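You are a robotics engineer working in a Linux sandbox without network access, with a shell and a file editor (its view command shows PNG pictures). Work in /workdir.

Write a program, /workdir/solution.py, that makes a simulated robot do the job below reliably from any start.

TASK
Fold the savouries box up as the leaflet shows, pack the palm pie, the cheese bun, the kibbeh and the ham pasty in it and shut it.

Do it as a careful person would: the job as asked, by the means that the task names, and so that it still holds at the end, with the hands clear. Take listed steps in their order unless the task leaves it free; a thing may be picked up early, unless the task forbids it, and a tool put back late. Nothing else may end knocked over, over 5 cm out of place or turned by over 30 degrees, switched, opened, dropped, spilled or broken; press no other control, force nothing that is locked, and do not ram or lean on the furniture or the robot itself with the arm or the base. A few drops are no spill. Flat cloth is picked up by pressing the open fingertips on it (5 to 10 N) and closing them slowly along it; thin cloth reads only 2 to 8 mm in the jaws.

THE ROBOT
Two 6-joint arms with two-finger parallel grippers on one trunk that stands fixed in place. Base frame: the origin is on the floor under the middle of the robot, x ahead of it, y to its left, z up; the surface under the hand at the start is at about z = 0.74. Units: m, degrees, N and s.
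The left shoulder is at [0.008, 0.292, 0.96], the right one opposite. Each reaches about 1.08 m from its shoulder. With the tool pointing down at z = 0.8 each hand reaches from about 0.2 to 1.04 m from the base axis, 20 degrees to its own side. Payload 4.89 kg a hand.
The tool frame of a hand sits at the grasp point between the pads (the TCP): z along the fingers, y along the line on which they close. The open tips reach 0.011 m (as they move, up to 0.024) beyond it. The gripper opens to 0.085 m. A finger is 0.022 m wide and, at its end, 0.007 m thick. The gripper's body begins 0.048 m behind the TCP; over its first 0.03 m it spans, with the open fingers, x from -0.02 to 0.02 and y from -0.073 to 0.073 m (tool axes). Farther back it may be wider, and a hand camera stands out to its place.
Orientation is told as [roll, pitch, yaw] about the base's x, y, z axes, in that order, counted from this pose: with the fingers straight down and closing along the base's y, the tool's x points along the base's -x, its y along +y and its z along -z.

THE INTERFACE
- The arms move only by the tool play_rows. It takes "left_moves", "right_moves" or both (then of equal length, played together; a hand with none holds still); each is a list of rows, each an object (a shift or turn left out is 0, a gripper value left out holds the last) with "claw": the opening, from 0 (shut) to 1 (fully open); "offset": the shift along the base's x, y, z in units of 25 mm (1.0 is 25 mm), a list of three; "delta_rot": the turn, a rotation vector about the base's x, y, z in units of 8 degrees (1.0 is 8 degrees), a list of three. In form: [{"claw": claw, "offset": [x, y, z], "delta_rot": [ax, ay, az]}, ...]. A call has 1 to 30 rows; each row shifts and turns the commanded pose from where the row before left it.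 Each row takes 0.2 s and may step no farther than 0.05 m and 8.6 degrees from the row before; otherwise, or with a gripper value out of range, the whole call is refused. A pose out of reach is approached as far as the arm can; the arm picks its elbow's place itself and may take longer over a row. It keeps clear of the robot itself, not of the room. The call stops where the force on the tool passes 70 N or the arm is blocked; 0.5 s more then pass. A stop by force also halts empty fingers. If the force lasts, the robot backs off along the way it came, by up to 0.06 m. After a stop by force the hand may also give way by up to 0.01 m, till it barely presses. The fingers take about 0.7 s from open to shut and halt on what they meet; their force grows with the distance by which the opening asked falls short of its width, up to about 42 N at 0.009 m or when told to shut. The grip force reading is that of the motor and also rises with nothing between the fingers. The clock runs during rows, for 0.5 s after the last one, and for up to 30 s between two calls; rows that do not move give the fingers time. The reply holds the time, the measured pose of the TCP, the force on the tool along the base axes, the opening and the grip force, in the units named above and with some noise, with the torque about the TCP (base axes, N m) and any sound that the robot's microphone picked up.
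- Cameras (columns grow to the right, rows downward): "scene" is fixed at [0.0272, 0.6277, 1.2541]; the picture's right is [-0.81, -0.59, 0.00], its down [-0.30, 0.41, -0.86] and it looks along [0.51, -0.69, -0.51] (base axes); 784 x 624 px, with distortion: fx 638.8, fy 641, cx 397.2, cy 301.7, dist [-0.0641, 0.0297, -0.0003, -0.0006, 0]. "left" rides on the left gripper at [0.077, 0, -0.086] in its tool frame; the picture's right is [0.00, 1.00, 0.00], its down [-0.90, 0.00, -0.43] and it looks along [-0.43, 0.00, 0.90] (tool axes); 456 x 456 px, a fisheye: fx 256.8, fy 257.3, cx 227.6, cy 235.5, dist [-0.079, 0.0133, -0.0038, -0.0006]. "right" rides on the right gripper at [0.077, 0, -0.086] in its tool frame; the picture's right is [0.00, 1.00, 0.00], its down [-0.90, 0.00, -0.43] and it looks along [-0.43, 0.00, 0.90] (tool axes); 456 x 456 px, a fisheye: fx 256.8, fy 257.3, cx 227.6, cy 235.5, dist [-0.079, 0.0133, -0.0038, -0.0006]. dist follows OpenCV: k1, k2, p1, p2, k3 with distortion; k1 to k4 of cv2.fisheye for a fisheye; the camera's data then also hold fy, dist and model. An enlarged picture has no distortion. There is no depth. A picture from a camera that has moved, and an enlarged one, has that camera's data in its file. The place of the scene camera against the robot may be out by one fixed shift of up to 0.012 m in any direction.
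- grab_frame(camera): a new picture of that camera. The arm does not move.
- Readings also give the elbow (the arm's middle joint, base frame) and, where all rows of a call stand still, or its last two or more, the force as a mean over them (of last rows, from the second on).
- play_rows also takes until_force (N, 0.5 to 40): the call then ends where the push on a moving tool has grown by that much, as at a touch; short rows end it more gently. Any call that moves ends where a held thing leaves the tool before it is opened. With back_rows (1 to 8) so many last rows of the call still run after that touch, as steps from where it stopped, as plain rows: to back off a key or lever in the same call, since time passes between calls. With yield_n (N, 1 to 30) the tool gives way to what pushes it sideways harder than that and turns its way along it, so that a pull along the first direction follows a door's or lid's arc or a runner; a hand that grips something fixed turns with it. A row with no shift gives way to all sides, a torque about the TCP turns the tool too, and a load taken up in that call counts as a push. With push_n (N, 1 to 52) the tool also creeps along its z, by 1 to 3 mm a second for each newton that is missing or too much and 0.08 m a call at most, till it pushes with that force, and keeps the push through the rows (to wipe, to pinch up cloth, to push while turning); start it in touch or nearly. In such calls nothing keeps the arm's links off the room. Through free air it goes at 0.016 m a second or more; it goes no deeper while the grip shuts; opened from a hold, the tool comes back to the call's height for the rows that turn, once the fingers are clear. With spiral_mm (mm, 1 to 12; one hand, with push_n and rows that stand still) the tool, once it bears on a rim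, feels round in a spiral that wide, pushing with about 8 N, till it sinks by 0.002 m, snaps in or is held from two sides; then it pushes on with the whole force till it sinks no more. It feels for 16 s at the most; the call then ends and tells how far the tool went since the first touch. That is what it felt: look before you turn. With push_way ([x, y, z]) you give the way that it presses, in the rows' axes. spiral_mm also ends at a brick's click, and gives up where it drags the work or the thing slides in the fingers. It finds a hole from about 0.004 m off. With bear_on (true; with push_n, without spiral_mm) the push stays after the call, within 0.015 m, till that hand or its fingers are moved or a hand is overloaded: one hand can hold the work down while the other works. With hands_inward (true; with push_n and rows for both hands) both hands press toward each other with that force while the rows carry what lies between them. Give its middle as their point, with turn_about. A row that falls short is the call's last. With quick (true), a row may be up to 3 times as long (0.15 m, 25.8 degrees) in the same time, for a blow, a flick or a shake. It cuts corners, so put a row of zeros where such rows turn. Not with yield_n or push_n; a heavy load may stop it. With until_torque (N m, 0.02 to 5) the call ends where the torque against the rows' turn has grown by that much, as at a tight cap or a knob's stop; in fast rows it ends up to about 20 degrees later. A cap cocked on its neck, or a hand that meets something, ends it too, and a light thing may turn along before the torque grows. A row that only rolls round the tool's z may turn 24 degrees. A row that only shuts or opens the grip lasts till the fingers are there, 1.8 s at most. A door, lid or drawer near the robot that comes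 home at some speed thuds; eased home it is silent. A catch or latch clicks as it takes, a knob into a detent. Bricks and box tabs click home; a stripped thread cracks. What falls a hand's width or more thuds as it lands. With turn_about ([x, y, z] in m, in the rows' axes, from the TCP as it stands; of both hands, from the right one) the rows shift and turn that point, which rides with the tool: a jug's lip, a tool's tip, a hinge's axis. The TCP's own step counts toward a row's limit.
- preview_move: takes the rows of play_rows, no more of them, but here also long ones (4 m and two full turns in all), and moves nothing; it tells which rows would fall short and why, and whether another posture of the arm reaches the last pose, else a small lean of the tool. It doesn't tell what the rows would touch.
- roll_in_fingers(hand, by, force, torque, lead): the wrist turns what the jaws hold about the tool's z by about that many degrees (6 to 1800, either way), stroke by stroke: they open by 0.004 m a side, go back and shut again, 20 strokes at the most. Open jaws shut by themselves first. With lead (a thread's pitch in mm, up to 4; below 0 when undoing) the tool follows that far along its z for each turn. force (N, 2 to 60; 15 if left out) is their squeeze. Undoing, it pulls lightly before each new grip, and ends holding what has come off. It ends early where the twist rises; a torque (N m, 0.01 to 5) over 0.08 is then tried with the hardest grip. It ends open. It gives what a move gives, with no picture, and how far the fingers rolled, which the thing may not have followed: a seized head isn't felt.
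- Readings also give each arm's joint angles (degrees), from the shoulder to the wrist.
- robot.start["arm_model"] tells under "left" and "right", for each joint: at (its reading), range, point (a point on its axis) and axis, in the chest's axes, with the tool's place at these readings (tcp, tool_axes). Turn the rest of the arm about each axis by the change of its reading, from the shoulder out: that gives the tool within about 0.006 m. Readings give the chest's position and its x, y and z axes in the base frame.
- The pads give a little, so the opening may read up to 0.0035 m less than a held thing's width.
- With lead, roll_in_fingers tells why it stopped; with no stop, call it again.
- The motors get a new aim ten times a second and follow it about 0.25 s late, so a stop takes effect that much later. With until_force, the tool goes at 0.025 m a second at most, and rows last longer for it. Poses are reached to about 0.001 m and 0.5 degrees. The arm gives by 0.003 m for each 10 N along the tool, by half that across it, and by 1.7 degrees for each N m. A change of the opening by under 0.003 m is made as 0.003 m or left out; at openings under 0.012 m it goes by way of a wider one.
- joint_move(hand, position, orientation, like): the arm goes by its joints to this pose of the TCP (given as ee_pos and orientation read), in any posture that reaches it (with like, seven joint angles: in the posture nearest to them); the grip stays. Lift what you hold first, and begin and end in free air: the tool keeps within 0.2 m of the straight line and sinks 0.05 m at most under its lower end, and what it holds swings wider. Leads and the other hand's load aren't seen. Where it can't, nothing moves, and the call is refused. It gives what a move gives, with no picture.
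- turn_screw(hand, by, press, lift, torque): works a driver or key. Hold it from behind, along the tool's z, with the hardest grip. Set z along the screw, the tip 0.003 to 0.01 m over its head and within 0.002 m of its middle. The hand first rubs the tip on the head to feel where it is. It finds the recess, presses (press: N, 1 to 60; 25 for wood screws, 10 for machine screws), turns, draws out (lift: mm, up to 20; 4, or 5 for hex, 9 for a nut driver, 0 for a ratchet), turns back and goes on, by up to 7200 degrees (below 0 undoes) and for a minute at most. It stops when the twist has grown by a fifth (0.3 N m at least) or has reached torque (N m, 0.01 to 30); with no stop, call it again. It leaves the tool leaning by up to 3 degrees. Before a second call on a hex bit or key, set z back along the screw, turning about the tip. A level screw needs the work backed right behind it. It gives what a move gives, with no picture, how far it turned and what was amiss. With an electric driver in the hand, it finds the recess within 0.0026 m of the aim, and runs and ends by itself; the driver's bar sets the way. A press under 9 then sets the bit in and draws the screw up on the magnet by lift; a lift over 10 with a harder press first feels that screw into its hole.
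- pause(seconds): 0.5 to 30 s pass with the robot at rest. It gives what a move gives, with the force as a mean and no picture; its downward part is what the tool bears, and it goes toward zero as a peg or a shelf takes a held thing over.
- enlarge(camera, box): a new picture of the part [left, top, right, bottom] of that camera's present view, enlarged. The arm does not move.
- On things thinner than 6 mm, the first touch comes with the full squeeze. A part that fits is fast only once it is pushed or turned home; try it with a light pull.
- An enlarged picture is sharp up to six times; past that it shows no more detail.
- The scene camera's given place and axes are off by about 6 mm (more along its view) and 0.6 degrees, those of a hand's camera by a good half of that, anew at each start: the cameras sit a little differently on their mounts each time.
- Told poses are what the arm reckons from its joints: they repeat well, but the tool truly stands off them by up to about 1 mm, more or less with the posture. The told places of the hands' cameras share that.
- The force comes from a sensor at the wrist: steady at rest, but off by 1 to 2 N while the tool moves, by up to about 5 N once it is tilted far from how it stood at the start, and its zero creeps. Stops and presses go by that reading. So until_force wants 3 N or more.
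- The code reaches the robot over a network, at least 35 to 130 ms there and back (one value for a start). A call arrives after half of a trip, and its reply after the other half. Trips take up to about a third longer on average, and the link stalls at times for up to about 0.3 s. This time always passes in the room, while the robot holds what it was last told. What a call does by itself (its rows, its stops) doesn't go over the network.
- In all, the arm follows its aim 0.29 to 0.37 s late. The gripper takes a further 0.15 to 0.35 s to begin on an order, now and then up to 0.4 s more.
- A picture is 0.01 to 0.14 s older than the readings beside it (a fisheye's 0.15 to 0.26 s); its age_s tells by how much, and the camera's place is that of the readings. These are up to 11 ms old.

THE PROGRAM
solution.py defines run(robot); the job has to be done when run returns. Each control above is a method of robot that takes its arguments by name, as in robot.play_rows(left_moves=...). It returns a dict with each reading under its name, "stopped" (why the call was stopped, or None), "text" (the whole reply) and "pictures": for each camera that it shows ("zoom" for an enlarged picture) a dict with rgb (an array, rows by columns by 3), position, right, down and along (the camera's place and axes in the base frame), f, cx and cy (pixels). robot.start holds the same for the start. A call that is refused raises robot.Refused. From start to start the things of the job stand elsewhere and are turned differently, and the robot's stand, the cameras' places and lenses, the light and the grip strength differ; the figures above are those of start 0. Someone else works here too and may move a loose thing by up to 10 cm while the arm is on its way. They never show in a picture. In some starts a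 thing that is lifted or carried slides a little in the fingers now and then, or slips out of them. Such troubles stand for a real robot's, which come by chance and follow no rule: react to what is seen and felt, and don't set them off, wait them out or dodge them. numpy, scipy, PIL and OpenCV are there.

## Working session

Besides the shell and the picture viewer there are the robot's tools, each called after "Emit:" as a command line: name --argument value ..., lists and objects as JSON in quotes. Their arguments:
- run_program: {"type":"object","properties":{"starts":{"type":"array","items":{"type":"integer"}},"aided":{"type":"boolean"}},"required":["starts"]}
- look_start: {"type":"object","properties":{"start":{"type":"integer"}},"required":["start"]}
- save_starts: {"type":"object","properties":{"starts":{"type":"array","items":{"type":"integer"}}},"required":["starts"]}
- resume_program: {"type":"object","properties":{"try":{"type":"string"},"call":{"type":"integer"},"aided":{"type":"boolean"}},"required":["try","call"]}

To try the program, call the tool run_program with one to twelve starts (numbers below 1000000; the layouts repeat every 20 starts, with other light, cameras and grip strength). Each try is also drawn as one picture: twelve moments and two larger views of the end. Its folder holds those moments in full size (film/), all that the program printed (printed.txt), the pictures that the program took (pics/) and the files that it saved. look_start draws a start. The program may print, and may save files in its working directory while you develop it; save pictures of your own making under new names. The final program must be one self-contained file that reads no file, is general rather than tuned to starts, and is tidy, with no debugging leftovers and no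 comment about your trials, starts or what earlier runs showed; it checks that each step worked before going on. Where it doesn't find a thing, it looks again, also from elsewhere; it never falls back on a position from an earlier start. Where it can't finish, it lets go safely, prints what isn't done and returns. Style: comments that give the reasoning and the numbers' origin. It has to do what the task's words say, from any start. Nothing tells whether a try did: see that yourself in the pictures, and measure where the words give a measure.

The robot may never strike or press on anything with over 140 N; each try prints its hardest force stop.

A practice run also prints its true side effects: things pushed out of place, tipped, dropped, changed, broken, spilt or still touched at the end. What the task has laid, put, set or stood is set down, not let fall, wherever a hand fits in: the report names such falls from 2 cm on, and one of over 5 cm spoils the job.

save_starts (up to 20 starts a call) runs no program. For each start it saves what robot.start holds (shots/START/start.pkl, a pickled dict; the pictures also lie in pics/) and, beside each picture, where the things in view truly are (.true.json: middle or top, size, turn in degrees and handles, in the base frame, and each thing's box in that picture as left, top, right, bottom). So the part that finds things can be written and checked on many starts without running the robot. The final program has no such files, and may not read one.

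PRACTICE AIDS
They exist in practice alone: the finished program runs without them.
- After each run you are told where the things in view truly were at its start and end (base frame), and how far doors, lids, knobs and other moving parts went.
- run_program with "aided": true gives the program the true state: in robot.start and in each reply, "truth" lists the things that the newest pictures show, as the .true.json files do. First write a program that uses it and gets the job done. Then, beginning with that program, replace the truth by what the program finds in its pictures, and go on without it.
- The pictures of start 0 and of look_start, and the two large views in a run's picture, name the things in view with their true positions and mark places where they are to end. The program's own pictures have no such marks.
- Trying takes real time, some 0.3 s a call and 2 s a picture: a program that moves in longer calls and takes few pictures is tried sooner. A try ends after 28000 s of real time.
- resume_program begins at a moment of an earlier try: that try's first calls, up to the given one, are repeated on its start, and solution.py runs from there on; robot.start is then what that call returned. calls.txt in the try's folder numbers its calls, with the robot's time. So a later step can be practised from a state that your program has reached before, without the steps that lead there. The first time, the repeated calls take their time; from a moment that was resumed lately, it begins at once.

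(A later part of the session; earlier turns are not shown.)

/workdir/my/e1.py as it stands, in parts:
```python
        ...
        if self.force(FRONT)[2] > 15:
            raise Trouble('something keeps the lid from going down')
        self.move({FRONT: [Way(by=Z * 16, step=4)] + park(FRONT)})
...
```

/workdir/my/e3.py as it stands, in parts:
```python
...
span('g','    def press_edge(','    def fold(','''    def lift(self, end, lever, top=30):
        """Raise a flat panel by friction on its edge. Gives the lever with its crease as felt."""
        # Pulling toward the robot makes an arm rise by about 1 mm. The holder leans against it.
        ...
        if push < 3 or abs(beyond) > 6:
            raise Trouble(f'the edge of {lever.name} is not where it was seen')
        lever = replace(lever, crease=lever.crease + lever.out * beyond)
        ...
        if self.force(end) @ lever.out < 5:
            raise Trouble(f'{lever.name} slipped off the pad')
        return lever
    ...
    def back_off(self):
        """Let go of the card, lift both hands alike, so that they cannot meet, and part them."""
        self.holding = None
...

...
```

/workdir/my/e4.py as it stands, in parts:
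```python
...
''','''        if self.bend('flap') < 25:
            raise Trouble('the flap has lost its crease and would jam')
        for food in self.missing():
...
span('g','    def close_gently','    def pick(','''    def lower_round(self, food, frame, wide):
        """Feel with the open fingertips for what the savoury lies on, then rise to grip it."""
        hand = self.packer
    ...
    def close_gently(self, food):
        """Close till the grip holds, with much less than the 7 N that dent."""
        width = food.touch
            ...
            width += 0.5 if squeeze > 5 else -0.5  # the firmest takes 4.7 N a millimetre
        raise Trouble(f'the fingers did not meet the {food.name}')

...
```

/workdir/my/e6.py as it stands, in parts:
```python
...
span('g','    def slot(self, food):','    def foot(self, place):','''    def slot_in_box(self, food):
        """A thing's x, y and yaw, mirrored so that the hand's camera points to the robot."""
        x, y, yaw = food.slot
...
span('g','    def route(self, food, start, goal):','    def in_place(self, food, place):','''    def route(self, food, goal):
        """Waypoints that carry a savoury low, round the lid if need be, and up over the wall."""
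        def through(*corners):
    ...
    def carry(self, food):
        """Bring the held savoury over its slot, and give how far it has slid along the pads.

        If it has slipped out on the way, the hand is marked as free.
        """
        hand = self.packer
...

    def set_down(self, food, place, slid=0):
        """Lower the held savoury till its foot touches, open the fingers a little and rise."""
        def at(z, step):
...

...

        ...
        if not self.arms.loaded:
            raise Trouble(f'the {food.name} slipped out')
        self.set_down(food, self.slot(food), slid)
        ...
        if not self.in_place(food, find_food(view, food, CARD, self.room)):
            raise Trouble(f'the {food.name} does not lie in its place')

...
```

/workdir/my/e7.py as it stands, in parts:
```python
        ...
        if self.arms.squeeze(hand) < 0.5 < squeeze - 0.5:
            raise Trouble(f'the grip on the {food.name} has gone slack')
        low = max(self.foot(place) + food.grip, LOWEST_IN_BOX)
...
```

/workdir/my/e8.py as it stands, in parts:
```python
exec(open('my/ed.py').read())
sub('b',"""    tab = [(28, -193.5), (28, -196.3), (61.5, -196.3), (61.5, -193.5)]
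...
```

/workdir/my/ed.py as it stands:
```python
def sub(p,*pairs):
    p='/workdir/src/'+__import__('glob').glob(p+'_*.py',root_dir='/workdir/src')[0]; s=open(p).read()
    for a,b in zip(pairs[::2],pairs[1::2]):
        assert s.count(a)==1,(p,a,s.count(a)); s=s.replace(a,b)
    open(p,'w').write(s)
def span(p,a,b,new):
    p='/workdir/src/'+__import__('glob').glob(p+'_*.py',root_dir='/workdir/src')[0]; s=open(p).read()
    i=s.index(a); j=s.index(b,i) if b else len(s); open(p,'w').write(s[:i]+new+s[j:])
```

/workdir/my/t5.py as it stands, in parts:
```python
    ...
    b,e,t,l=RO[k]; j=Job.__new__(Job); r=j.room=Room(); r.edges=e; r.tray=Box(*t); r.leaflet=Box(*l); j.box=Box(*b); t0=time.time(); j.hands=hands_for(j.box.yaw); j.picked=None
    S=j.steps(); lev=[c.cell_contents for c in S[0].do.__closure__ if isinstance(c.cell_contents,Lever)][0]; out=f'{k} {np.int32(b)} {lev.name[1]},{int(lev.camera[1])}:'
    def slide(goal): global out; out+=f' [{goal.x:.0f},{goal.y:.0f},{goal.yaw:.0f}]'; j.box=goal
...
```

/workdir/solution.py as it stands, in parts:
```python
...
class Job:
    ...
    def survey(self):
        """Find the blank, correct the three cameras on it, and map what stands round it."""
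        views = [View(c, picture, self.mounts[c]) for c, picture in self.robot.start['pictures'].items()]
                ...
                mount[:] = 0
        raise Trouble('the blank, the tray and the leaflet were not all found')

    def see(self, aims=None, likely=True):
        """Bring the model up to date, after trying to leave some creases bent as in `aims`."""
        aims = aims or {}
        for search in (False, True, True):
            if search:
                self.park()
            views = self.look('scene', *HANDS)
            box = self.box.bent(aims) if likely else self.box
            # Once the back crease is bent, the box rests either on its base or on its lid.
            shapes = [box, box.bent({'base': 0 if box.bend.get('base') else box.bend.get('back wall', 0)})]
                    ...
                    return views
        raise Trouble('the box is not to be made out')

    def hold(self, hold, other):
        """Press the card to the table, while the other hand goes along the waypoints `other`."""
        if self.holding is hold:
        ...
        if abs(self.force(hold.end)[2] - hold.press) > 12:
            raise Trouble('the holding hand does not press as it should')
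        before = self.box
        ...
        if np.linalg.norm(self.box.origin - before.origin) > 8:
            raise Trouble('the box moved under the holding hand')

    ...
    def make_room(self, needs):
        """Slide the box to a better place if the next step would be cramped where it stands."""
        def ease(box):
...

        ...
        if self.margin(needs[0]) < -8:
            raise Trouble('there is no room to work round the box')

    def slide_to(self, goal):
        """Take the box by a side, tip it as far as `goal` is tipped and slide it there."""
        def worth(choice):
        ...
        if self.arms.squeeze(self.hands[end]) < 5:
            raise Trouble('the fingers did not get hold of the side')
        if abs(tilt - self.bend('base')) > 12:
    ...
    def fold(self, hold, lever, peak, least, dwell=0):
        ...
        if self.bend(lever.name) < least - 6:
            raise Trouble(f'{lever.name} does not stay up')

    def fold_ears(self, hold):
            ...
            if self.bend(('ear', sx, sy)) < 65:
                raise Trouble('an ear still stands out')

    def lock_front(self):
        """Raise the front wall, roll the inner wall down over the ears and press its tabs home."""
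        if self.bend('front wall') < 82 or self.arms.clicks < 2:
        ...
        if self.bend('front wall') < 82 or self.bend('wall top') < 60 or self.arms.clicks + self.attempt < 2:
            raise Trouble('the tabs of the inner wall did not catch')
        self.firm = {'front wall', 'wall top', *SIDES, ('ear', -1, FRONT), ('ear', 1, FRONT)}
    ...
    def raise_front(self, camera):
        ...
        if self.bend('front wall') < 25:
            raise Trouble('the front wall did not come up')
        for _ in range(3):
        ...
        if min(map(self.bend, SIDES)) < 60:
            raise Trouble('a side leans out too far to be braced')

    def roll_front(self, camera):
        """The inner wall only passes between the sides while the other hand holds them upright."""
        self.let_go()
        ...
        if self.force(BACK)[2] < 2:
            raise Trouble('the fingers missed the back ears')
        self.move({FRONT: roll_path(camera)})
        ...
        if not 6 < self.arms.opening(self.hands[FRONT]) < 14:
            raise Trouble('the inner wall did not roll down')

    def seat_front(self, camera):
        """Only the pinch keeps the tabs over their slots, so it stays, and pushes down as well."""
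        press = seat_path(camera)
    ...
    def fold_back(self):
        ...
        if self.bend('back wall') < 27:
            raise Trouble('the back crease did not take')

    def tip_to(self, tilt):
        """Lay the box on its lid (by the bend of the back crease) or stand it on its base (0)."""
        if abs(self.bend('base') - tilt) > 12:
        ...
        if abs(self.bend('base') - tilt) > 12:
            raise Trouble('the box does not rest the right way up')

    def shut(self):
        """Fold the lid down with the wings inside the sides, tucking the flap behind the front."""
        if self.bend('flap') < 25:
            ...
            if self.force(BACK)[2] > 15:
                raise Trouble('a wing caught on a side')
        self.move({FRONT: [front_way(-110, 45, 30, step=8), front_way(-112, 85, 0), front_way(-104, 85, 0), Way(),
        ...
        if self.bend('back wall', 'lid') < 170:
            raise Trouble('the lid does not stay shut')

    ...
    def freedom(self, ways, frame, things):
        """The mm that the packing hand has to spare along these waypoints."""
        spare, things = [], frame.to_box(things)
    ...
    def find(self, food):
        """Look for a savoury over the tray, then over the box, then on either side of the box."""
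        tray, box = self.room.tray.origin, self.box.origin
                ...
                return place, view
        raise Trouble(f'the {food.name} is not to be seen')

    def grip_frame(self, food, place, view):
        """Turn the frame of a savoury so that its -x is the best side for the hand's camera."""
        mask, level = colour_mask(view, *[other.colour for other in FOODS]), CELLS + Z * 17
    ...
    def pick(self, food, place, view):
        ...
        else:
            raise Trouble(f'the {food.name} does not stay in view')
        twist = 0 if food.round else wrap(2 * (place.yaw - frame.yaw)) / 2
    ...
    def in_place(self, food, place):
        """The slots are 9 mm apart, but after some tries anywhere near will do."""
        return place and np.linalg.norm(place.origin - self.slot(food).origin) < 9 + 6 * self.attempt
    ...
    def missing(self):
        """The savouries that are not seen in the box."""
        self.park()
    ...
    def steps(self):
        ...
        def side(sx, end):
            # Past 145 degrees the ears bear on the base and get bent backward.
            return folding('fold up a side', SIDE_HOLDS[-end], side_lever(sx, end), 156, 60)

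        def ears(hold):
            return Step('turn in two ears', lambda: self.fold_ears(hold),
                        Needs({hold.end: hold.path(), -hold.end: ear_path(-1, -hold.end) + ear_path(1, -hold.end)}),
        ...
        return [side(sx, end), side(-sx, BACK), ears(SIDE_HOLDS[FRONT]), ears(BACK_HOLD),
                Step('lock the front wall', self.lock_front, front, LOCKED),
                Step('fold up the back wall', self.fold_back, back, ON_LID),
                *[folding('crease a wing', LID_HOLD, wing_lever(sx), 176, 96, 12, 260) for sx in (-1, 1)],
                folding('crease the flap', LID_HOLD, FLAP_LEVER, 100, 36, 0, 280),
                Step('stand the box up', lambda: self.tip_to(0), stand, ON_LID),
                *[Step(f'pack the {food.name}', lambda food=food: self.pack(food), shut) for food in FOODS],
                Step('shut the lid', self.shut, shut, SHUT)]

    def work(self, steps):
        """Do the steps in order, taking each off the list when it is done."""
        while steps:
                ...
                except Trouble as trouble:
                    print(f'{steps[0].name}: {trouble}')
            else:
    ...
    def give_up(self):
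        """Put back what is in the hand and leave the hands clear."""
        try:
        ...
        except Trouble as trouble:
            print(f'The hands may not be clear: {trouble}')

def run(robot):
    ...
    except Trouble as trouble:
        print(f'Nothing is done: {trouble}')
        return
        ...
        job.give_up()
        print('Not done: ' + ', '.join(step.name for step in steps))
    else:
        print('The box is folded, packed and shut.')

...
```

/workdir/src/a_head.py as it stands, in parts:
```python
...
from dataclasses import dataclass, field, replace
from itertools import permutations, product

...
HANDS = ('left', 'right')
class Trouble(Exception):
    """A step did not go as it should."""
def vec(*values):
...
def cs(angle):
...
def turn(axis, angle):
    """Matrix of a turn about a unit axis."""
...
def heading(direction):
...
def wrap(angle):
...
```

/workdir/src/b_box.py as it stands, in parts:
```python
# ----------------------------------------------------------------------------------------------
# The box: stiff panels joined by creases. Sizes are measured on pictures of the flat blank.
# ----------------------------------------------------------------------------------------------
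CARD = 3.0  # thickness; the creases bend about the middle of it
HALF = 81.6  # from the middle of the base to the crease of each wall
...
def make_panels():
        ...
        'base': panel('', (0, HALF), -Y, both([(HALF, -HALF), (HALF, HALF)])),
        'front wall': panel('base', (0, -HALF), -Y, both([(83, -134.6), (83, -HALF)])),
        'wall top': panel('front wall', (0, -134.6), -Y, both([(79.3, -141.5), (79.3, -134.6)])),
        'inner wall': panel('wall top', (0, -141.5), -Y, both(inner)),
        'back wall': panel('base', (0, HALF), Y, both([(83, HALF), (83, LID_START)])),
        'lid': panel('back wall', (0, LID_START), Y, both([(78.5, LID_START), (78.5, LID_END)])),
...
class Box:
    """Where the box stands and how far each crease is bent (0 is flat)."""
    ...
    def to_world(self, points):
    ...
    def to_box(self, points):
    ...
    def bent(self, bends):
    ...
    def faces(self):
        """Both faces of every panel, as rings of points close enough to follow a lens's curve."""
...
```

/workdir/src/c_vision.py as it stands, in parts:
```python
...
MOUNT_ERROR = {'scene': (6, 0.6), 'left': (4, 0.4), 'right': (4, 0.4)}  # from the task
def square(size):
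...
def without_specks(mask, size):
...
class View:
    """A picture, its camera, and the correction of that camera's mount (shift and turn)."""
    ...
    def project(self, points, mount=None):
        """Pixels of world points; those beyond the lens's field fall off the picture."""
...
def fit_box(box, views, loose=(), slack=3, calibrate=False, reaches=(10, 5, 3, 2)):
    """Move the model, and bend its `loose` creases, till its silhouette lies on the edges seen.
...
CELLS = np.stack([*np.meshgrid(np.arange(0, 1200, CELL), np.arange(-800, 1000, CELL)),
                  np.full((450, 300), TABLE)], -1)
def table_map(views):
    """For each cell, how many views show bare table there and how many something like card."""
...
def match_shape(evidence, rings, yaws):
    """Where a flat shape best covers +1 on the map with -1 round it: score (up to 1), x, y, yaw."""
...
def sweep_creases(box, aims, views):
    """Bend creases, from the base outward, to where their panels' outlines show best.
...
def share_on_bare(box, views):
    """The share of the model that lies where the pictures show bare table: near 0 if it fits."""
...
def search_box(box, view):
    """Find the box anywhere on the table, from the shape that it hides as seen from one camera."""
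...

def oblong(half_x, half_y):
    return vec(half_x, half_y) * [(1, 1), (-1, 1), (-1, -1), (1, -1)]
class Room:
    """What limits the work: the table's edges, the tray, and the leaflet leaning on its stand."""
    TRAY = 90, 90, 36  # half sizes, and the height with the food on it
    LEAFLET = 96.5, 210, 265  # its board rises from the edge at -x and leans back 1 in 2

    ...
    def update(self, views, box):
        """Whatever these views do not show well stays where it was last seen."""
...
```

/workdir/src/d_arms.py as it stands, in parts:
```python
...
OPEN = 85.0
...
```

```bash
cd /workdir && cat > src/g_job.py <<'E'
# ----------------------------------------------------------------------------------------------
# The job. Each step looks at what is still to do, does it and checks it, so it can be repeated.
# ----------------------------------------------------------------------------------------------

SIDES = (('side', -1), ('side', 1))
# How the creases stand with the front locked, with the box tipped onto its lid, and when shut.
LOCKED = dict.fromkeys(['front wall', 'wall top', *SIDES], 90)
ON_LID = {'base': 37, 'back wall': 37}
SHUT = {'back wall': 89, 'lid': 92, 'flap': 88}
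OVER_LID = 265  # with the TCP this high the fingertips pass over the raised lid
LOWEST_IN_BOX = 7  # with the fingertips this high the knuckles still clear the walls
OVER_WALL, OVER_TRAY = 75, 48  # fingertip heights at which a held savoury passes these
ATTEMPTS = 5


@dataclass
class Step:
    name: str
    do: object
    needs: Needs
    bends: dict = field(default_factory=dict)  # how it leaves the creases that it works on


class Job:
    def __init__(self, robot):
        self.robot, self.arms, self.room = robot, Arms(robot), Room()
        self.mounts = {camera: np.zeros(6) for camera in MOUNT_ERROR}
        self.box = None
        self.hands = {}  # the hand at each end of the box
        self.firm = set()  # creases that are locked at a right angle
        self.holding = None  # the Hold that is in force
        self.picked = None  # the savoury that was last taken up, and from where
        self.attempt = 0  # how often the present step has failed

    # ---- moving and looking

    def move(self, ways):
        self.arms.move({self.hands[end]: path for end, path in ways.items()}, self.box)

    def rows(self, end, ways):
        return len(self.arms.path(self.hands[end], ways, self.box))

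    def force(self, end):
        return self.arms.force(self.hands[end], self.box)

    def bend(self, *names):
        return sum(self.box.bend.get(name, 0) for name in names)

    def look(self, *cameras):
        self.arms.settle()  # a picture is up to 0.26 s old and the arm 0.37 s late
        self.arms.trim_aims()
        return [View(camera, self.robot.grab_frame(camera=camera)['pictures'][camera],
                     self.mounts[camera]) for camera in cameras]

    def look_down(self, middle):
        """Views of a place from both hands, turned three ways, and last from the scene camera."""
        views = []
        for swing, ahead, apart, z in ((0, 0, 130, 250), (80, -20, 110, 210), (150, -40, 150, 230)):
            x, y = max(middle[0], 440) + ahead, middle[1] - 40
            ways = {hand: [Way(above=z), Way(vec(x, y + side * apart, z),
                                             tool(turn(Z, -side * swing) @ -X), OPEN)]
                    for hand, side in SIDE.items()}
            with suppress(Trouble):  # a view from short of the aim is as good
                self.arms.move(ways, WORLD)
            views += self.look(*HANDS)
        return views + self.look('scene')

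    def survey(self):
        """Find the blank, correct the three cameras on it, and map what stands round it."""
        views = [View(camera, picture, self.mounts[camera])
                 for camera, picture in self.robot.start['pictures'].items()]
        # As long as the blank has not shown, the hands look over the middle and both halves.
        for middle in (vec(480, 150), vec(520, 300), vec(520, 0)):
            bare, card = table_map(views)
            evidence = (card - bare) / np.maximum(card + bare, 1)
            score, *pose = match_shape(evidence, WORLD.faces(), range(-180, 180, 4))
            found, earlier = Box(*pose), views
            views = self.look_down(found.to_world(70 * Y) if score > 0.4 else middle)
            fit = fit_box(found, views, calibrate=True, reaches=(12, 8, 4, 2, 2))
            # Every view has to agree: the blank may have been moved between two of them.
            if fit.edges > 900 and all(share_on_bare(fit.box, [v]) < 0.02 for v in views[:-1]):
                self.box, self.hands = fit.box, hands_for(fit.box.yaw)
                self.room.update(views + earlier, self.box)
                if self.room.tray and self.room.leaflet:
                    return
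            for mount in self.mounts.values():
                mount[:] = 0
        raise Trouble('the blank, the tray and the leaflet were not all found')

    def guesses(self, box, views):
        """Where the box may have gone. With its back crease bent it rests on its base or lid."""
        other = box.bent({'base': 0 if box.bend.get('base') else box.bend.get('back wall', 0)})
        return [search_box(shape, view) for shape in (box, other) for view in views]

    def see(self, aims=None, likely=True):
        """Bring the model up to date, after trying to leave some creases bent as in `aims`.

        If the box is not where it was, both hands rise to look for it. Gives each hand's view.
        """
        aims = aims or {}
        for search in (False, True, True):
            if search:
                self.park()
            scene, *close = views = self.look('scene', *HANDS)
            expected = self.box.bent(aims) if likely else self.box
            for box in self.guesses(expected, close) if search else [expected]:
                loose = [name for name in box.bend if box.bend[name] and name not in self.firm]
                rough = replace(fit_box(box, views, loose, slack=10).box, bend=box.bend)
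                fit = fit_box(sweep_creases(rough, aims, views), views, loose)
                if (fit.edges > 100 and max(fit.doubt['x'], fit.doubt['y']) < 1.5
                        and share_on_bare(fit.box, close) < 0.02):
                    self.box = fit.box
                    if self.bend('base') < 12:  # it cannot rest tipped so little
                        self.box.bend['base'] = 0
                    return dict(zip(HANDS, close))
        raise Trouble('the box is not to be made out')

    def hold(self, hold, other):
        """Press the card to the table, while the other hand goes along the waypoints `other`."""
        if self.holding is hold:
            return
        self.let_go()
        self.move({hold.end: [RISE, hold.at(125)], -hold.end: other})
        self.see()
        self.move({hold.end: hold.path()})
        self.holding = hold
        # The arm's give differs with its posture and with the way it is pushed: trim the press.
        for _ in range(2):
            excess = self.force(hold.end) - Z * hold.press
            self.move({hold.end: [Way(by=excess * (0.3, 0.3, GIVE))]})
        if abs(self.force(hold.end)[2] - hold.press) > 12:
            raise Trouble('the holding hand does not press as it should')
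        before = self.box
        self.see()
        if np.linalg.norm(self.box.origin - before.origin) > 8:
            raise Trouble('the box moved under the holding hand')

    def let_go(self):
        if self.holding:
            hand, self.holding = self.hands[self.holding.end], None
            unloaded = Way(WORLD.to_box(self.arms.pose(hand)[0]) + Z * 2, step=8)
            self.arms.move({hand: [unloaded, Way(by=Z * 24, step=8), RISE]}, WORLD)

    @property
    def clear_height(self):
        return OVER_LID if self.bend('back wall') > 10 else 190

    def park(self, away=0):
        self.let_go()
        self.move({end: park(end, away, self.clear_height) for end in self.hands})

    def back_off(self):
        """Let go of the card, lift both hands alike, so that they cannot meet, and part them."""
        def lift(end):
            width = min(OPEN, self.arms.opening(self.hands[end]) + 12)
            return [Way(places[end] + Z * 3, width=width, step=8), Way(rows=4),
                    Way(above=min(places[end][2] + rise, 330), step=20), Way(rows=2)]

        self.holding = None
        places = {end: self.box.to_box(self.arms.pose(hand)[0]) for end, hand in self.hands.items()}
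        rise = self.clear_height - min(place[2] for place in places.values())
        self.move({end: lift(end) for end in self.hands})
        self.arms.forget_aims()  # at rest in free air, the hands are where they were sent
        with suppress(Trouble):
            self.move({end: [Way(by=Y * 50 * end)] for end in self.hands})

    # ---- placing the box

    def margin(self, needs, box=None):
        box = box or self.box
        return needs.margin(self.room, box, vec(box.x, box.y, box.yaw)[None])[0]

    def make_room(self, needs):
        """Slide the box to a better place if the next step would be cramped where it stands."""
        def ease(box):
            return min(self.margin(needs[0], box), 2 * (30 - skew(box.yaw)))

        if self.picked:  # with a savoury in the box or in the hand, no side can be pinched
            return
        for _ in range(3):
            if ease(self.box) > 6 or max(map(self.bend, SIDES)) < 45:
                break
            goal = best_place(self.room, self.box, needs)
            if ease(goal) < ease(self.box) + 5:
                break
            self.slide_to(goal)
        if self.margin(needs[0]) < -8:
            raise Trouble('there is no room to work round the box')

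    def slide_to(self, goal):
        """Take the box by a side, tip it as far as `goal` is tipped and slide it there."""
        def worth(choice):
            ways = [side_grip_way(*choice, angle, lean, width=70) for angle in (was, tilt)]
            needs = Needs({choice[1]: ways})
            return min(self.margin(needs), self.margin(needs, goal), 30) - 3 * choice[1]

        def grip(**how):
            return side_grip_way(sx, end, self.bend('base'), lean, **how)

        was, tilt = self.bend('base'), goal.bend.get('base', 0)
        lean = max(was, tilt) / 2  # the hand leans as far one way at the start as the other after
        ends = (FRONT,) if self.bend('back wall') > 10 else (FRONT, BACK)  # the lid bars the back
        raised = [sx for sx in (-1, 1) if self.bend(('side', sx)) >= 45]
        sx, end = max(product(raised, ends), key=worth)
        aside = park(-end, 60, self.clear_height)
        self.let_go()
        self.move({-end: aside})
        self.move({end: [Way(above=125 + 2.5 * was), grip(raised=98, width=70)]})
        self.see()
        self.move({end: [grip(raised=48, width=70), grip(width=70, step=15),
                         grip(width=20, rows=3), Way(rows=3), grip(), Way(rows=5)]})
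        self.arms.settle()
        if self.arms.squeeze(self.hands[end]) < 5:
            raise Trouble('the fingers did not get hold of the side')
        if abs(tilt - was) > 12:
            # It is tipped a little too far, so that it is sure to bear on the table.
            angles = np.linspace(self.bend('base'), tilt + 1.5 * np.sign(tilt - was), 14)
            self.move({end: [side_grip_way(sx, end, angle, lean) for angle in angles]})
        distance, swing = np.linalg.norm(goal.origin - self.box.origin), goal.yaw - self.box.yaw
        rows = int(2 + distance / 12 + abs(swing) / 4)
        self.box = replace(goal, bend={**self.box.bend, 'base': tilt})
        self.move({end: [grip(rows=rows), Way(rows=2), Way(width=20), Way(rows=3),
                         Way(width=70), Way(rows=4), grip(raised=118, width=70, step=20)],
                   -end: [replace(aside[-1], rows=rows)]})
        self.see({('side', sx): self.bend(('side', sx))})

    def tip_to(self, tilt):
        """Lay the box on its lid (by the bend of the back crease) or stand it on its base (0)."""
        if abs(self.bend('base') - tilt) > 12:
            self.slide_to(self.box.bent({'base': tilt}))
        if abs(self.bend('base') - tilt) > 12:
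            raise Trouble('the box does not rest the right way up')

    # ---- folding

    def lift(self, end, lever, top=30):
        """Raise a flat panel by friction on its edge. Gives the lever with its crease as felt."""
        # Pulling toward the robot makes an arm rise by about 1 mm. The holder leans against it.
        sink = 1.2 * max(0, (self.box.axes @ lever.out)[0])
        self.move({end: lever.press_edge(sink), -end: [Way(by=lever.out * 2)]})
        tip, push = self.arms.tip(self.hands[end], self.box, lever.out), self.force(end) @ lever.out
        beyond = (tip - lever.crease) @ lever.out - lever.length
        if push < 3 or abs(beyond) > 6:
            raise Trouble(f'the edge of {lever.name} is not where it was seen')
        lever = replace(lever, crease=lever.crease + lever.out * beyond)
        # 14.5 N is about twice the push at which friction overcomes the crease.
        squeeze = (beyond + PRESS) / max(push, 4) * (14.5 + 3 * self.attempt)
        self.move({end: lever.lift(top, squeeze, tip[2])})
        if self.force(end) @ lever.out < 5:
            raise Trouble(f'{lever.name} slipped off the pad')
        return lever

    def fold(self, hold, lever, peak, least, dwell=0):
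        """Bend a panel to `peak`, for `dwell` rows, till it stays up by `least` degrees."""
        end = -hold.end
        self.tip_to(self.bend('back wall'))  # the panel has to lie flat on the table
        self.hold(hold, [RISE, lever.hover()])
        for _ in range(4):
            rest = self.bend(lever.name)
            if rest >= least:
                return
            if rest < 12:
                felt = self.lift(end, lever)
                self.move({end: [*felt.get_under(30), *felt.push_over(peak), Way(rows=dwell + 1),
                                 *felt.let_back(peak)],
                           -end: [Way(rows=8), Way(by=-lever.out * 2, rows=8)]})
            else:
                self.move({end: lever.push_again(rest, peak, 2 * dwell + 5) + lever.let_back(peak)})
            self.see({lever.name: least + 5})
        if self.bend(lever.name) < least - 6:
            raise Trouble(f'{lever.name} does not stay up')

    def fold_ears(self, hold):
        """Turn in the two ears at the end that is not held."""
        sy = -hold.end
        self.hold(hold, ear_path(-1, sy)[:2])
        for sx in (-1, 1):
            side, ear = ('side', sx), ('ear', sx, sy)
            if self.bend(ear) < 65:
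                viewpoint = tip_at((0, 100 * sy, 130), tool(Y * sy), 50)
                self.move({sy: [*ear_path(sx, sy, self.bend(side)), viewpoint]})
                self.see({side: 66, ear: 91})
            if self.bend(ear) < 65:
                raise Trouble('an ear still stands out')

    def lock_front(self):
        """Raise the front wall, roll the inner wall down over the ears and press its tabs home."""
        if self.bend('front wall') < 82 or self.arms.clicks < 2:
            self.arms.clicks = 0
            camera = max((X, -X), key=lambda camera: min(self.margin(front_needs(camera)), 15))
            self.raise_front(camera)
            self.roll_front(camera)
            self.seat_front(camera)
            self.see(LOCKED)
        # Left to itself the wall leans out at 65. Tabs that went home before do not click again.
        upright = self.bend('front wall') >= 82 and self.bend('wall top') >= 60
        if not upright or self.arms.clicks + self.attempt < 2:
            raise Trouble('the tabs of the inner wall did not catch')
        self.firm = {'front wall', 'wall top', *SIDES, ('ear', -1, FRONT), ('ear', 1, FRONT)}
        self.box = self.box.bent(dict.fromkeys(self.firm, 89.5))

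    def raise_front(self, camera):
        self.hold(BACK_HOLD, [Way(above=150), inner_lever(camera).hover()])
        if self.bend('front wall') < 25:
            self.lift(FRONT, inner_lever(camera), 45)
            self.move({FRONT: raise_front_path(camera) + crease_top_path(camera),
                       BACK: [Way(rows=8), Way(by=Y * 2, rows=8)]})
            self.see({'front wall': 62, 'wall top': 20, **dict.fromkeys(SIDES, 58)})
        if self.bend('front wall') < 25:
            raise Trouble('the front wall did not come up')
        for _ in range(3):
            low = [side for side in SIDES if self.bend(side) < 66]
            if low:
                self.move({FRONT: [way for _, sx in low for way in nudge_path(sx)]})
                self.see(dict.fromkeys(low, 70))
        if min(map(self.bend, SIDES)) < 60:
            raise Trouble('a side leans out too far to be braced')

    def roll_front(self, camera):
        """The inner wall only passes between the sides while the other hand holds them upright."""
        hand = self.hands[FRONT]
        self.let_go()
        self.move({BACK: brace_path()[:2], FRONT: roll_path(camera)[:2]})
        self.see()
        self.move({BACK: brace_path()})
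        if self.force(BACK)[2] < 2:
            raise Trouble('the fingers missed the back ears')
        self.move({FRONT: roll_path(camera)})
        # Wall, ear and inner wall make 9 mm, and up to 13 while the top is not yet bent square.
        for _ in range(3):
            if 13 < self.arms.opening(hand) < 28:
                self.move({FRONT: bite_path(camera, self.arms.opening(hand))})
        if not 6 < self.arms.opening(hand) < 14:
            raise Trouble('the inner wall did not roll down')

    def seat_front(self, camera):
        """Only the pinch keeps the tabs over their slots, so it stays, and pushes down as well."""
        press = seat_path(camera)
        self.move({BACK: press,
                   FRONT: [Way(rows=self.rows(BACK, press) - 9), Way(by=-Z * 6, rows=6)]})
        # Each tab clicks as it goes home. A push fit takes 45 N at most.
        for z in (45, 41, 38):
            if self.arms.clicks < 2 and self.force(BACK)[2] < 55:
                self.move({BACK: [seat_way(camera, z, step=3), Way()], FRONT: [Way(by=-Z * 2)]})
        self.move({FRONT: [Way(width=12, by=Z * 6, rows=4), Way(rows=3)],
                   BACK: [seat_way(camera, 45, step=3)]})
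        self.move({BACK: [seat_way(camera, 72, step=10), *seat_approach(camera)[::-1]]})
        self.move({FRONT: [Way(width=30, rows=3), Way(width=70, rows=3), Way(by=Z * 90, step=20),
                           *park(FRONT)],
                   BACK: park(BACK)})

    def fold_back(self):
        """Fold the back wall and lid up. The box is left lying on them, for wings and flap."""
        if self.bend('back wall') < 27:
            self.hold(WALL_HOLD, tip_over_path()[:2])
            self.box = self.box.bent(ON_LID)
            self.move({FRONT: tip_over_path()})
            self.park()
            self.see(ON_LID)
        if self.bend('back wall') < 27:
            raise Trouble('the back crease did not take')

    # ---- packing

    @property
    def packer(self):
        return 'right' if self.room.tray.y < self.box.y else 'left'

    def slot_in_box(self, food):
        """A thing's x, y and yaw, mirrored so that the hand's camera points to the robot."""
        x, y, yaw = food.slot
        return (x, y, yaw) if cs(self.box.yaw)[0] > 0 else (-x, y, 180 - yaw)

    def slot(self, food):
        x, y, yaw = self.slot_in_box(food)
        return Box(*self.box.to_world(vec(x, y, 0))[:2], self.box.yaw + yaw)

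    def foot(self, place):
        """The height of what lies under a place: the tray, the base of the box or the table."""
        if max(abs(self.room.tray.to_box(place.origin))) < Room.TRAY[0]:
            return Room.TRAY_FLOOR
        return CARD if max(abs(self.box.to_box(place.origin))) < HALF else 0

    def freedom(self, ways, frame, things):
        """The mm that the packing hand has to spare along these waypoints."""
        spare, things = [], frame.to_box(things)
        for way in ways:
            place = frame.to_world(way.place)
            stretch, twist, _ = arm_posture(self.packer, place, frame.axes @ way.axes)
            over_tray = frame.to_world(hand_corners(way)) + Z * 50  # so only the leaflet counts
            spare += [hand_gap(things, way), self.room.clearance(over_tray).min(),
                      limb_room(place, stretch, twist)]
        return min(spare)

    def find(self, food):
        """Look for a savoury over the tray, then over the box, then on either side of the box."""
        tray, box = self.room.tray.origin, self.box.origin
        for middle, height in ((tray, 150), (box, 200), ((tray + box) / 2, OVER_LID),
                               (box - X * 130, OVER_LID), (box + X * 130, OVER_LID)):
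            x, y, _ = middle + X * 15
            self.arms.move({self.packer: [Way(above=OVER_LID)]}, WORLD)
            with suppress(Trouble):  # a view from short of the aim is as good
                self.arms.move({self.packer: [Way(vec(x, y, z), tool(-X), OPEN)
                                              for z in (OVER_LID, height)]}, WORLD)
            view, = self.look(self.packer)
            place = find_food(view, food, CARD, self.room)
            if place:
                return place, view
        raise Trouble(f'the {food.name} is not to be seen')

    def grip_frame(self, food, place, view):
        """Turn the frame of a savoury so that its -x is the best side for the hand's camera."""
        def worth(frame):
            swing = abs(wrap(frame.yaw - self.slot(food).yaw))
            return min(self.freedom(ways, frame, things), 14) - 0.02 * swing

        mask, level = colour_mask(view, *[other.colour for other in FOODS]), CELLS + Z * 17
        others = level[without_specks(view.at(mask, view.project(level)) > 0.5, 3) > 0]
        own = vec(food.length, food.width) / 2 + 6
        others = others[np.sum((place.to_box(others)[:, :2] / own) ** 2, 1) > 1]
        things = np.vstack([others, upright_points(self.box)])
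        ways = [tip_at(Z * z, tool(-X), food.width + 12) for z in (12, 50, 100)]
        turns = range(0, 360, 15 if food.round else 180)
        return max((replace(place, yaw=place.yaw + angle) for angle in turns), key=worth)

    def lower_round(self, food, frame, wide):
        """Feel with the open fingertips for what the savoury lies on, then rise to grip it."""
        hand, near = self.packer, self.foot(frame) + 3
        self.arms.move({hand: [tip_at(Z * 45, tool(-X), wide),
                               tip_at(Z * near, tool(-X), wide, step=9)]}, frame)
        self.arms.settle()
        free = self.arms.force(hand, frame)[2]
        for _ in range(5):
            self.arms.move({hand: [Way(by=-Z * 2.2)]}, frame)
            self.arms.settle()
            push = self.arms.force(hand, frame)[2] - free
            if push > 2:
                break
        sink = tip_depth(food.touch) - tip_depth(wide)  # the fingertips swing down as they close
        self.arms.move({hand: [Way(by=Z * (push * GIVE + sink + food.grip))]}, frame)

    def close_gently(self, food):
        """Close till the grip holds, with much less than the 7 N that dent."""
        width = food.touch
        for _ in range(6):
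            # The gripper makes no change under 3 mm, so each try starts from a little wider.
            self.arms.move({self.packer: [Way(width=width + 4), Way(rows=3),
                                          Way(width=width), Way()]}, WORLD)
            self.arms.settle()  # a running motor reads high
            squeeze = self.arms.squeeze(self.packer)
            if food.squeeze <= squeeze <= 5:
                return
            width += 0.5 if squeeze > 5 else -0.5  # the firmest takes 4.7 N a millimetre
        raise Trouble(f'the fingers did not meet the {food.name}')

    def pick(self, food, place, view):
        hand, wide = self.packer, food.width + 12
        for _ in range(4):
            # Someone may move it while the arm is on its way, so the last look is from just above.
            frame = self.grip_frame(food, place, view)
            ways = [tip_at(Z * z, tool(-X), wide) for z in (self.arms.tip(hand, frame)[2], 60)]
            self.arms.move({hand: ways}, frame)
            view, = self.look(hand)
            place = find_food(view, food, self.foot(frame), self.room)
            if not place:
                place, view = self.find(food)
            elif np.linalg.norm(place.origin - frame.origin) < 6:
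                break
        else:
            raise Trouble(f'the {food.name} does not stay in view')
        twist = 0 if food.round else wrap(2 * (place.yaw - frame.yaw)) / 2
        frame = replace(place, yaw=frame.yaw + twist)
        self.lower_round(food, frame, wide)
        self.close_gently(food)
        self.arms.loaded, self.picked = hand, (food, frame)

    def route(self, food, goal):
        """Waypoints that carry a savoury low, round the lid if need be, and up over the wall."""
        def through(*corners):
            corners = [self.box.to_box(place) * (1, 1, 0), *corners, self.box.to_box(goal.origin)]
            points = np.vstack([np.linspace(a, b, 2 + int(np.linalg.norm(b - a) / 18))
                                for a, b in zip(corners, corners[1:])])
            heights = np.interp(abs(points).max(1), (130, 170), (OVER_WALL, OVER_TRAY))
            yaws = yaw - self.box.yaw + np.linspace(0, wrap(goal.yaw - yaw), len(points))
            return [tip_at(point + Z * z, tool(turn(Z, angle) @ -X), food.touch, step=18)
                    for point, z, angle in zip(points, heights, yaws)]

        def worth(ways):
            return min(self.freedom(ways, self.box, things), 15) - len(ways) / 9

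        place, axes = self.arms.aims[self.packer]
        yaw, routes, things = heading(-axes[:, 0]), [through()], upright_points(self.box)
        # At x = 190 the hand passes beside the lid however it is turned, at y = 350 behind it.
        for x, y in product((-190, 190), (-30, 50)):
            routes += [through(vec(x, y, 0)), through(vec(x, 350, 0), vec(x, y, 0))]
        return max(routes, key=worth)

    def carry(self, food):
        """Bring the held savoury over its slot, and give how far it has slid along the pads.

        If it has slipped out on the way, the hand is marked as free.
        """
        hand = self.packer
        self.arms.move({hand: self.route(food, self.slot(food))}, self.box)
        view = self.see()[hand]
        tip, (_, axes) = self.arms.tip(hand, WORLD), self.arms.pose(hand)
        held = find_food(view, food, tip[2] - food.grip, self.room)
        if held and np.linalg.norm((WORLD.to_world(tip) - held.origin)[:2]) < 18:
            slid = (WORLD.to_world(tip) - held.origin)[:2] @ axes[:2, 0]
            return slid if abs(slid) > 6 else 0  # the pads hide some of it, which shifts it by 4
        if self.arms.squeeze(hand) < 0.6:
            self.arms.loaded = None
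        return 0

    def set_down(self, food, place, slid=0):
        """Lower the held savoury till its foot touches, open the fingers a little and rise."""
        def at(z, step):
            return tip_at(Z * z - X * slid, tool(-X), food.touch, step=step)

        # If it slips out now, the fingers must not come down on it.
        hand, squeeze = self.packer, self.arms.squeeze(self.packer)
        self.arms.move({hand: [at(OVER_WALL, 18), at(38, 12)]}, place, stop_at_slip=True)
        if self.arms.squeeze(hand) < 0.5:  # one reading may be noise
            self.arms.settle()
        if self.arms.squeeze(hand) < 0.5 < squeeze - 0.5:
            raise Trouble(f'the grip on the {food.name} has gone slack')
        low = max(self.foot(place) + food.grip, LOWEST_IN_BOX)
        try:
            self.arms.move({hand: [at(25, 12), at(low, 5)]}, place, stop_at_slip=True)
        except Trouble:
            if self.arms.tip(hand, place)[2] > low + 6:  # any lower, it has merely touched down
                raise
        self.arms.loaded = None
        self.arms.move({hand: [Way(width=food.width + 5), Way(rows=4), Way(by=Z * 36, step=9),
                               Way(above=140)]}, WORLD)

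    def in_place(self, food, place):
        """The slots are 9 mm apart, but after some tries anywhere near will do."""
        allowed = 9 + 6 * self.attempt
        return place and np.linalg.norm(place.origin - self.slot(food).origin) < allowed

    def pack(self, food):
        slid = self.carry(food) if self.arms.loaded else 0  # the last try may have been cut short
        if not self.arms.loaded:
            self.park(130)
            place, view = self.find(food)
            if self.in_place(food, place):
                return
            self.pick(food, place, view)
            slid = self.carry(food)
        if not self.arms.loaded:
            raise Trouble(f'the {food.name} slipped out')
        self.set_down(food, self.slot(food), slid)
        if not self.in_place(food, find_food(self.see()[self.packer], food, CARD, self.room)):
            raise Trouble(f'the {food.name} does not lie in its place')

    def missing(self):
        """The savouries that are not seen in the box."""
        self.park()
        view = self.see()[self.hands[FRONT]]
        if self.bend('back wall', 'lid') > 100:  # the lid hides them
            return []
        places = {food: find_food(view, food, CARD, self.room) for food in FOODS}
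        return [food for food, place in places.items()
                if not place or max(abs(self.box.to_box(place.origin))) > HALF]

    # ---- shutting

    def shut(self):
        """Fold the lid down with the wings inside the sides, tucking the flap behind the front."""
        if self.bend('flap') < 25:
            raise Trouble('the flap has lost its crease and would jam')
        for food in self.missing():
            self.pack(food)
        self.park()
        self.move({FRONT: [front_way(-100, 110, 30)]})
        self.see()
        self.lower_lid()
        self.tuck_flap()
        self.press_lid()
        self.arms.settle(3)  # a lid that is not caught takes a moment to spring up
        self.see(SHUT)
        if self.bend('back wall', 'lid') < 170:
            raise Trouble('the lid does not stay shut')

    def lower_lid(self):
        """Stand the back wall up and bend the lid over till the wings have entered the sides."""
        # The front hand stands as a stop, or the back hand would only push the box away.
        self.move({FRONT: [front_way(-92, 45, 30), front_way(-83.5, 42, 30, step=4)],
                   BACK: straddle_path()})
        for lid in (58, 66):
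            self.move({BACK: [straddle_way(lid, rows=4), Way()]})
            if self.force(BACK)[2] > 15:  # the crease alone takes less than half of that
                raise Trouble('a wing caught on a side')

    def tuck_flap(self):
        """Bend the flap in to y = -70, which is inside the inner wall, and lower the lid on."""
        self.move({FRONT: [front_way(-110, 45, 30, step=8), front_way(-112, 85, 0),
                           front_way(-104, 85, 0), Way(), front_way(-85, 68, 0, step=5),
                           front_way(-70, 60, 0, step=4), front_way(-70, 53, 0, step=4)]})
        self.move({BACK: [straddle_way(72, rows=4), straddle_way(77, rows=4),
                          straddle_way(82, 3, rows=4), Way(rows=3), straddle_way(82, 5, rows=2)]})
        self.move({FRONT: [front_way(-70, 59, 0, step=4), front_way(-82, 62, 5, step=4),
                           front_way(-90, 110, 10, step=15)]})
        self.move({BACK: [straddle_way(86, 5, rows=4), Way()]})

    def press_lid(self):
        """The front hand takes the lid over and presses it down to the top of the walls."""
        self.move({FRONT: [front_way(-45, 90, 10), front_way(-45, 61, 10, step=4), Way()]})
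        self.move({BACK: [Way(by=vec(0, 10, 5), step=5), Way(by=vec(0, 60, 90))]})
        self.move({FRONT: [front_way(-45, 58, 10, step=3), Way(rows=4)], BACK: park(BACK)})
        if self.force(FRONT)[2] > 15:
            raise Trouble('something keeps the lid from going down')
        self.move({FRONT: [Way(by=Z * 16, step=4), *park(FRONT)]})

    # ---- the whole

    def steps(self):
        """The steps in the leaflet's order, with the packing before the last of them."""
        def folding(name, hold, lever, peak, least, dwell=0, borne_to=HALF):
            needs = Needs({hold.end: hold.path(), -hold.end: lever.outline(peak)},
                          borne_to=borne_to)
            return Step(name, partial(self.fold, hold, lever, peak, least, dwell), needs,
                        {lever.name: least + 5})

        def side(sx, end):
            # The side gets to about 140. Any further, its ears would be bent back on the base.
            return folding('fold up a side', SIDE_HOLDS[-end], side_lever(sx, end), 156, 60)

        def ears(hold):
            sy = -hold.end
            needs = Needs({hold.end: hold.path(), sy: ear_path(-1, sy) + ear_path(1, sy)})
            return Step('turn in two ears', partial(self.fold_ears, hold), needs,
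                        dict.fromkeys([*SIDES, ('ear', -1, sy), ('ear', 1, sy)], 90))

        # The first side has to be folded where the blank lies, so it is the one with most room.
        sx, end = max(product((-1, 1), (FRONT, BACK)),
                      key=lambda choice: min(self.margin(side(*choice).needs), 20) + 4 * choice[1])
        front = Either([front_needs(X), front_needs(-X)])
        back = Needs({BACK: WALL_HOLD.path(), FRONT: tip_over_path()}, borne_to=200)
        stand = Either([Needs({FRONT: [side_grip_way(x, FRONT, tilt, 19, width=70)
                                       for tilt in (0, 38)]}) for x in (-1, 1)])
        # The box cannot be slid once packing has begun, so that and shutting share one place.
        packing = [tip_at((x, y, z), tool(turn(Z, yaw) @ -X), 60)
                   for x, y, yaw in map(self.slot_in_box, FOODS) for z in (12, 140)]
        last = Needs({FRONT: [front_way(-110, 45, 30), front_way(-70, 53, 0), *park(FRONT, 130)],
                      BACK: [*straddle_path(), straddle_way(86)]},
                     {FRONT if self.hands[FRONT] == self.packer else BACK: packing})
        # Wings and flap are creased with the box tipped onto its lid, which can then be held down.
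        # The wings must stay past upright to enter the sides. The flap must stay well short of it:
        # its spring against the inner wall is what keeps the lid shut.
        return [side(sx, end), side(-sx, BACK), ears(SIDE_HOLDS[FRONT]), ears(BACK_HOLD),
                Step('lock the front wall', self.lock_front, front, LOCKED),
                Step('fold up the back wall', self.fold_back, back, ON_LID),
                folding('crease a wing', LID_HOLD, wing_lever(-1), 176, 91, 12, 260),
                folding('crease a wing', LID_HOLD, wing_lever(1), 176, 91, 12, 260),
                folding('crease the flap', LID_HOLD, FLAP_LEVER, 100, 36, 0, 280),
                Step('stand the box up', partial(self.tip_to, 0), stand, ON_LID),
                *[Step(f'pack the {food.name}', partial(self.pack, food), last) for food in FOODS],
                Step('shut the lid', self.shut, last, SHUT)]

    def work(self, steps):
        """Do the steps in order, taking each off the list when it is done."""
        while steps:
            for self.attempt in range(ATTEMPTS):
                try:
                    if self.attempt and not self.arms.loaded:  # a savoury is never lifted high
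                        self.back_off()
                        self.park()
                        self.see(steps[0].bends, likely=False)
                    self.make_room([step.needs for step in steps])
                    steps[0].do()
                    break
                except Trouble as trouble:
                    print(f'{steps[0].name}: {trouble}')
            else:
                return
            steps.pop(0)

    def give_up(self):
        """Put back what is in the hand and leave the hands clear."""
        try:
            if self.arms.loaded:
                self.arms.move({self.packer: self.route(*self.picked)}, self.box)
                self.set_down(*self.picked)
            self.back_off()
        except Trouble as trouble:
            print(f'The hands may not be clear: {trouble}')


def run(robot):
    job = Job(robot)
    try:
        job.survey()
    except Trouble as trouble:
        print(f'Nothing is done: {trouble}')
        return
    steps = job.steps()
    job.work(steps)
    if steps:
        job.give_up()
        print('Not done: ' + ', '.join(step.name for step in steps))
    else:
        print('The box is folded, packed and shut.')
E
python3 - <<'E'
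exec(open('my/ed.py').read())
sub('a',"from itertools import","from functools import partial\nfrom itertools import")
sub('c',"""    LEAFLET = 96.5,""","""    TRAY_FLOOR = 4
    LEAFLET = 96.5,""")
sub('g',"            scene, *close = views = self.look('scene', *HANDS)\n","            views = self.look('scene', *HANDS)\n            close = views[1:]\n",
"""    def guesses(self, box, views):
        \"\"\"Where the box may have gone. With its back crease bent it rests on its base or lid.\"\"\"
        other = box.bent({'base': 0 if box.bend.get('base') else box.bend.get('back wall', 0)})
        return [search_box(shape, view) for shape in (box, other) for view in views]

""","",
"self.guesses(expected, close)","whereabouts(expected, close)")
sub('c',"def oblong(",'''def whereabouts(box, views):
    """Where the box may have gone. With its back crease bent it rests on its base or its lid."""
    other = box.bent({'base': 0 if box.bend.get('base') else box.bend.get('back wall', 0)})
    return [search_box(shape, view) for shape in (box, other) for view in views]


def oblong(''')
E
awk 'length>100 {print FILENAME":"FNR": "$0}' src/[a-g]_*.py; sed -i 's/lev=\[c.cell_contents for c in S\[0\].do.__closure__ if isinstance(c.cell_contents,Lever)\]\[0\]/lev=S[0].do.args[1]/' my/t5.py; python3 my/t5.py 0 11 19; grep -h "lower_lid\|shut:" runs/062_start*/log.txt | grep -E "L\(.*F|R\(.*F" | cut -c1-130 | head -30
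```

```text
#313 542s shut:1491 R(-0 -110 105)F(0 0 -4)w70  
#319 556s shut:1494 L(0 58 72)w86g0.6 R(-0 -94 36)F(-0 -3 -4)w70 BW=90 lid=44 
#322 565s shut:1499 R(-0 -81 56)F(-0 -3 5)w70g0.6 BW=87 lid=68 LF=97 
#323 569s shut:1501 L(-0 49 55)F(-0 0 4)w86g1.5 lid=83 
#324 572s shut:1503 R(-0 -101 109)w70 LF=92 
#326 576s shut:1505 R(-1 -56 60)w70 lid=92 LF=88 
#350 591s shut:1494 L(0 58 73)F(-3 2 1)w86g0.6 R(1 -94 36)F(1 -3 -1)w70g0.6 BW=90 LBE=90 lid=43 
#351 593s shut:1496 L(0 53 68)F(-3 2 1)w86 lid=55 
#353 600s shut:1499 R(1 -81 56)F(-1 -3 5)w70 BW=85 lid=69 LF=95 
#354 604s shut:1501 L(0 48 55)F(-1 2 4)w86g1.5 R(1 -82 56)F(-1 -3 5)w70g1.0 BW=87 lid=82 LF=97 
#355 607s shut:1503 R(1 -101 108)w70 LF=93 
#357 611s shut:1505 R(1 -56 60)w70 lid=92 LF=88 
#334 579s shut:1494 L(-0 57 72)F(2 2 2)w86g0.5 R(-1 -92 37)w70 BW=90 LBE=90 lid=45 
#335 581s shut:1496 L(1 52 67)F(2 1 2)w85 lid=57 
#336 583s shut:1496 L(0 48 63)F(2 0 3)w85g0.8 lid=65 
#337 588s shut:1499 R(-1 -81 57)F(-0 -3 9)w70g2.3 LF=99 
#338 592s shut:1501 L(0 47 55)F(3 1 4)w86g1.7 R(-1 -81 57)F(-0 -3 8)w70g2.3 BW=87 lid=83 LF=93 
#340 597s shut:1504 L(-0 47 51)w85g0.8 lid=88 LF=91 
#341 600s shut:1505 R(-1 -55 60)w70 lid=92 LF=88 
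#401 664s shut:1494 L(-1 58 72)F(2 1 2)w86 R(2 -92 36)w70 BW=90 LBE=90 lid=44 RBE=90 
#402 666s shut:1496 L(-0 53 67)F(3 0 3)w85g0.8 lid=56 
#403 668s shut:1496 L(-1 49 62)F(2 1 2)w85 lid=65 
#404 673s shut:1499 R(2 -80 57)F(-1 -3 8)w71g1.6 BW=86 lid=69 LF=96 
#405 677s shut:1501 L(-1 48 55)F(-1 -0 5)w86g1.9 R(2 -79 57)F(-1 -2 8)w71g2.7 lid=83 LF=98 
#407 681s shut:1503 R(0 -101 108)w70 LF=92 
#409 686s shut:1505 R(0 -56 59)w70 BW=88 lid=92 LF=88 
#409 677s shut:1496 L(-0 52 68)F(-1 2 2)w85 lid=56 
#411 684s shut:1499 R(-0 -81 56)F(-1 -2 8)w71g1.8 BW=86 lid=69 LF=96 
#412 688s shut:1501 L(-1 48 54)F(-0 0 4)w86g2.0 R(0 -82 56)F(-2 -2 8)w71g2.3 lid=83 
#413 691s shut:1503 R(-1 -101 108)w70 LF=92 Traceback (most recent call last):
  File "/workdir/my/t5.py", line 26, in <module>
    w=j.route(f,j.slot(f)); out+=f' {j.freedom(w,j.box,upright_points(j.box)):.0f}/{len(w)}'
  File "<string>", line 1709, in route
  File "<string>", line 1701, in through
NameError: cannot access free variable 'yaw' where it is not associated with a value in enclosing scope
```

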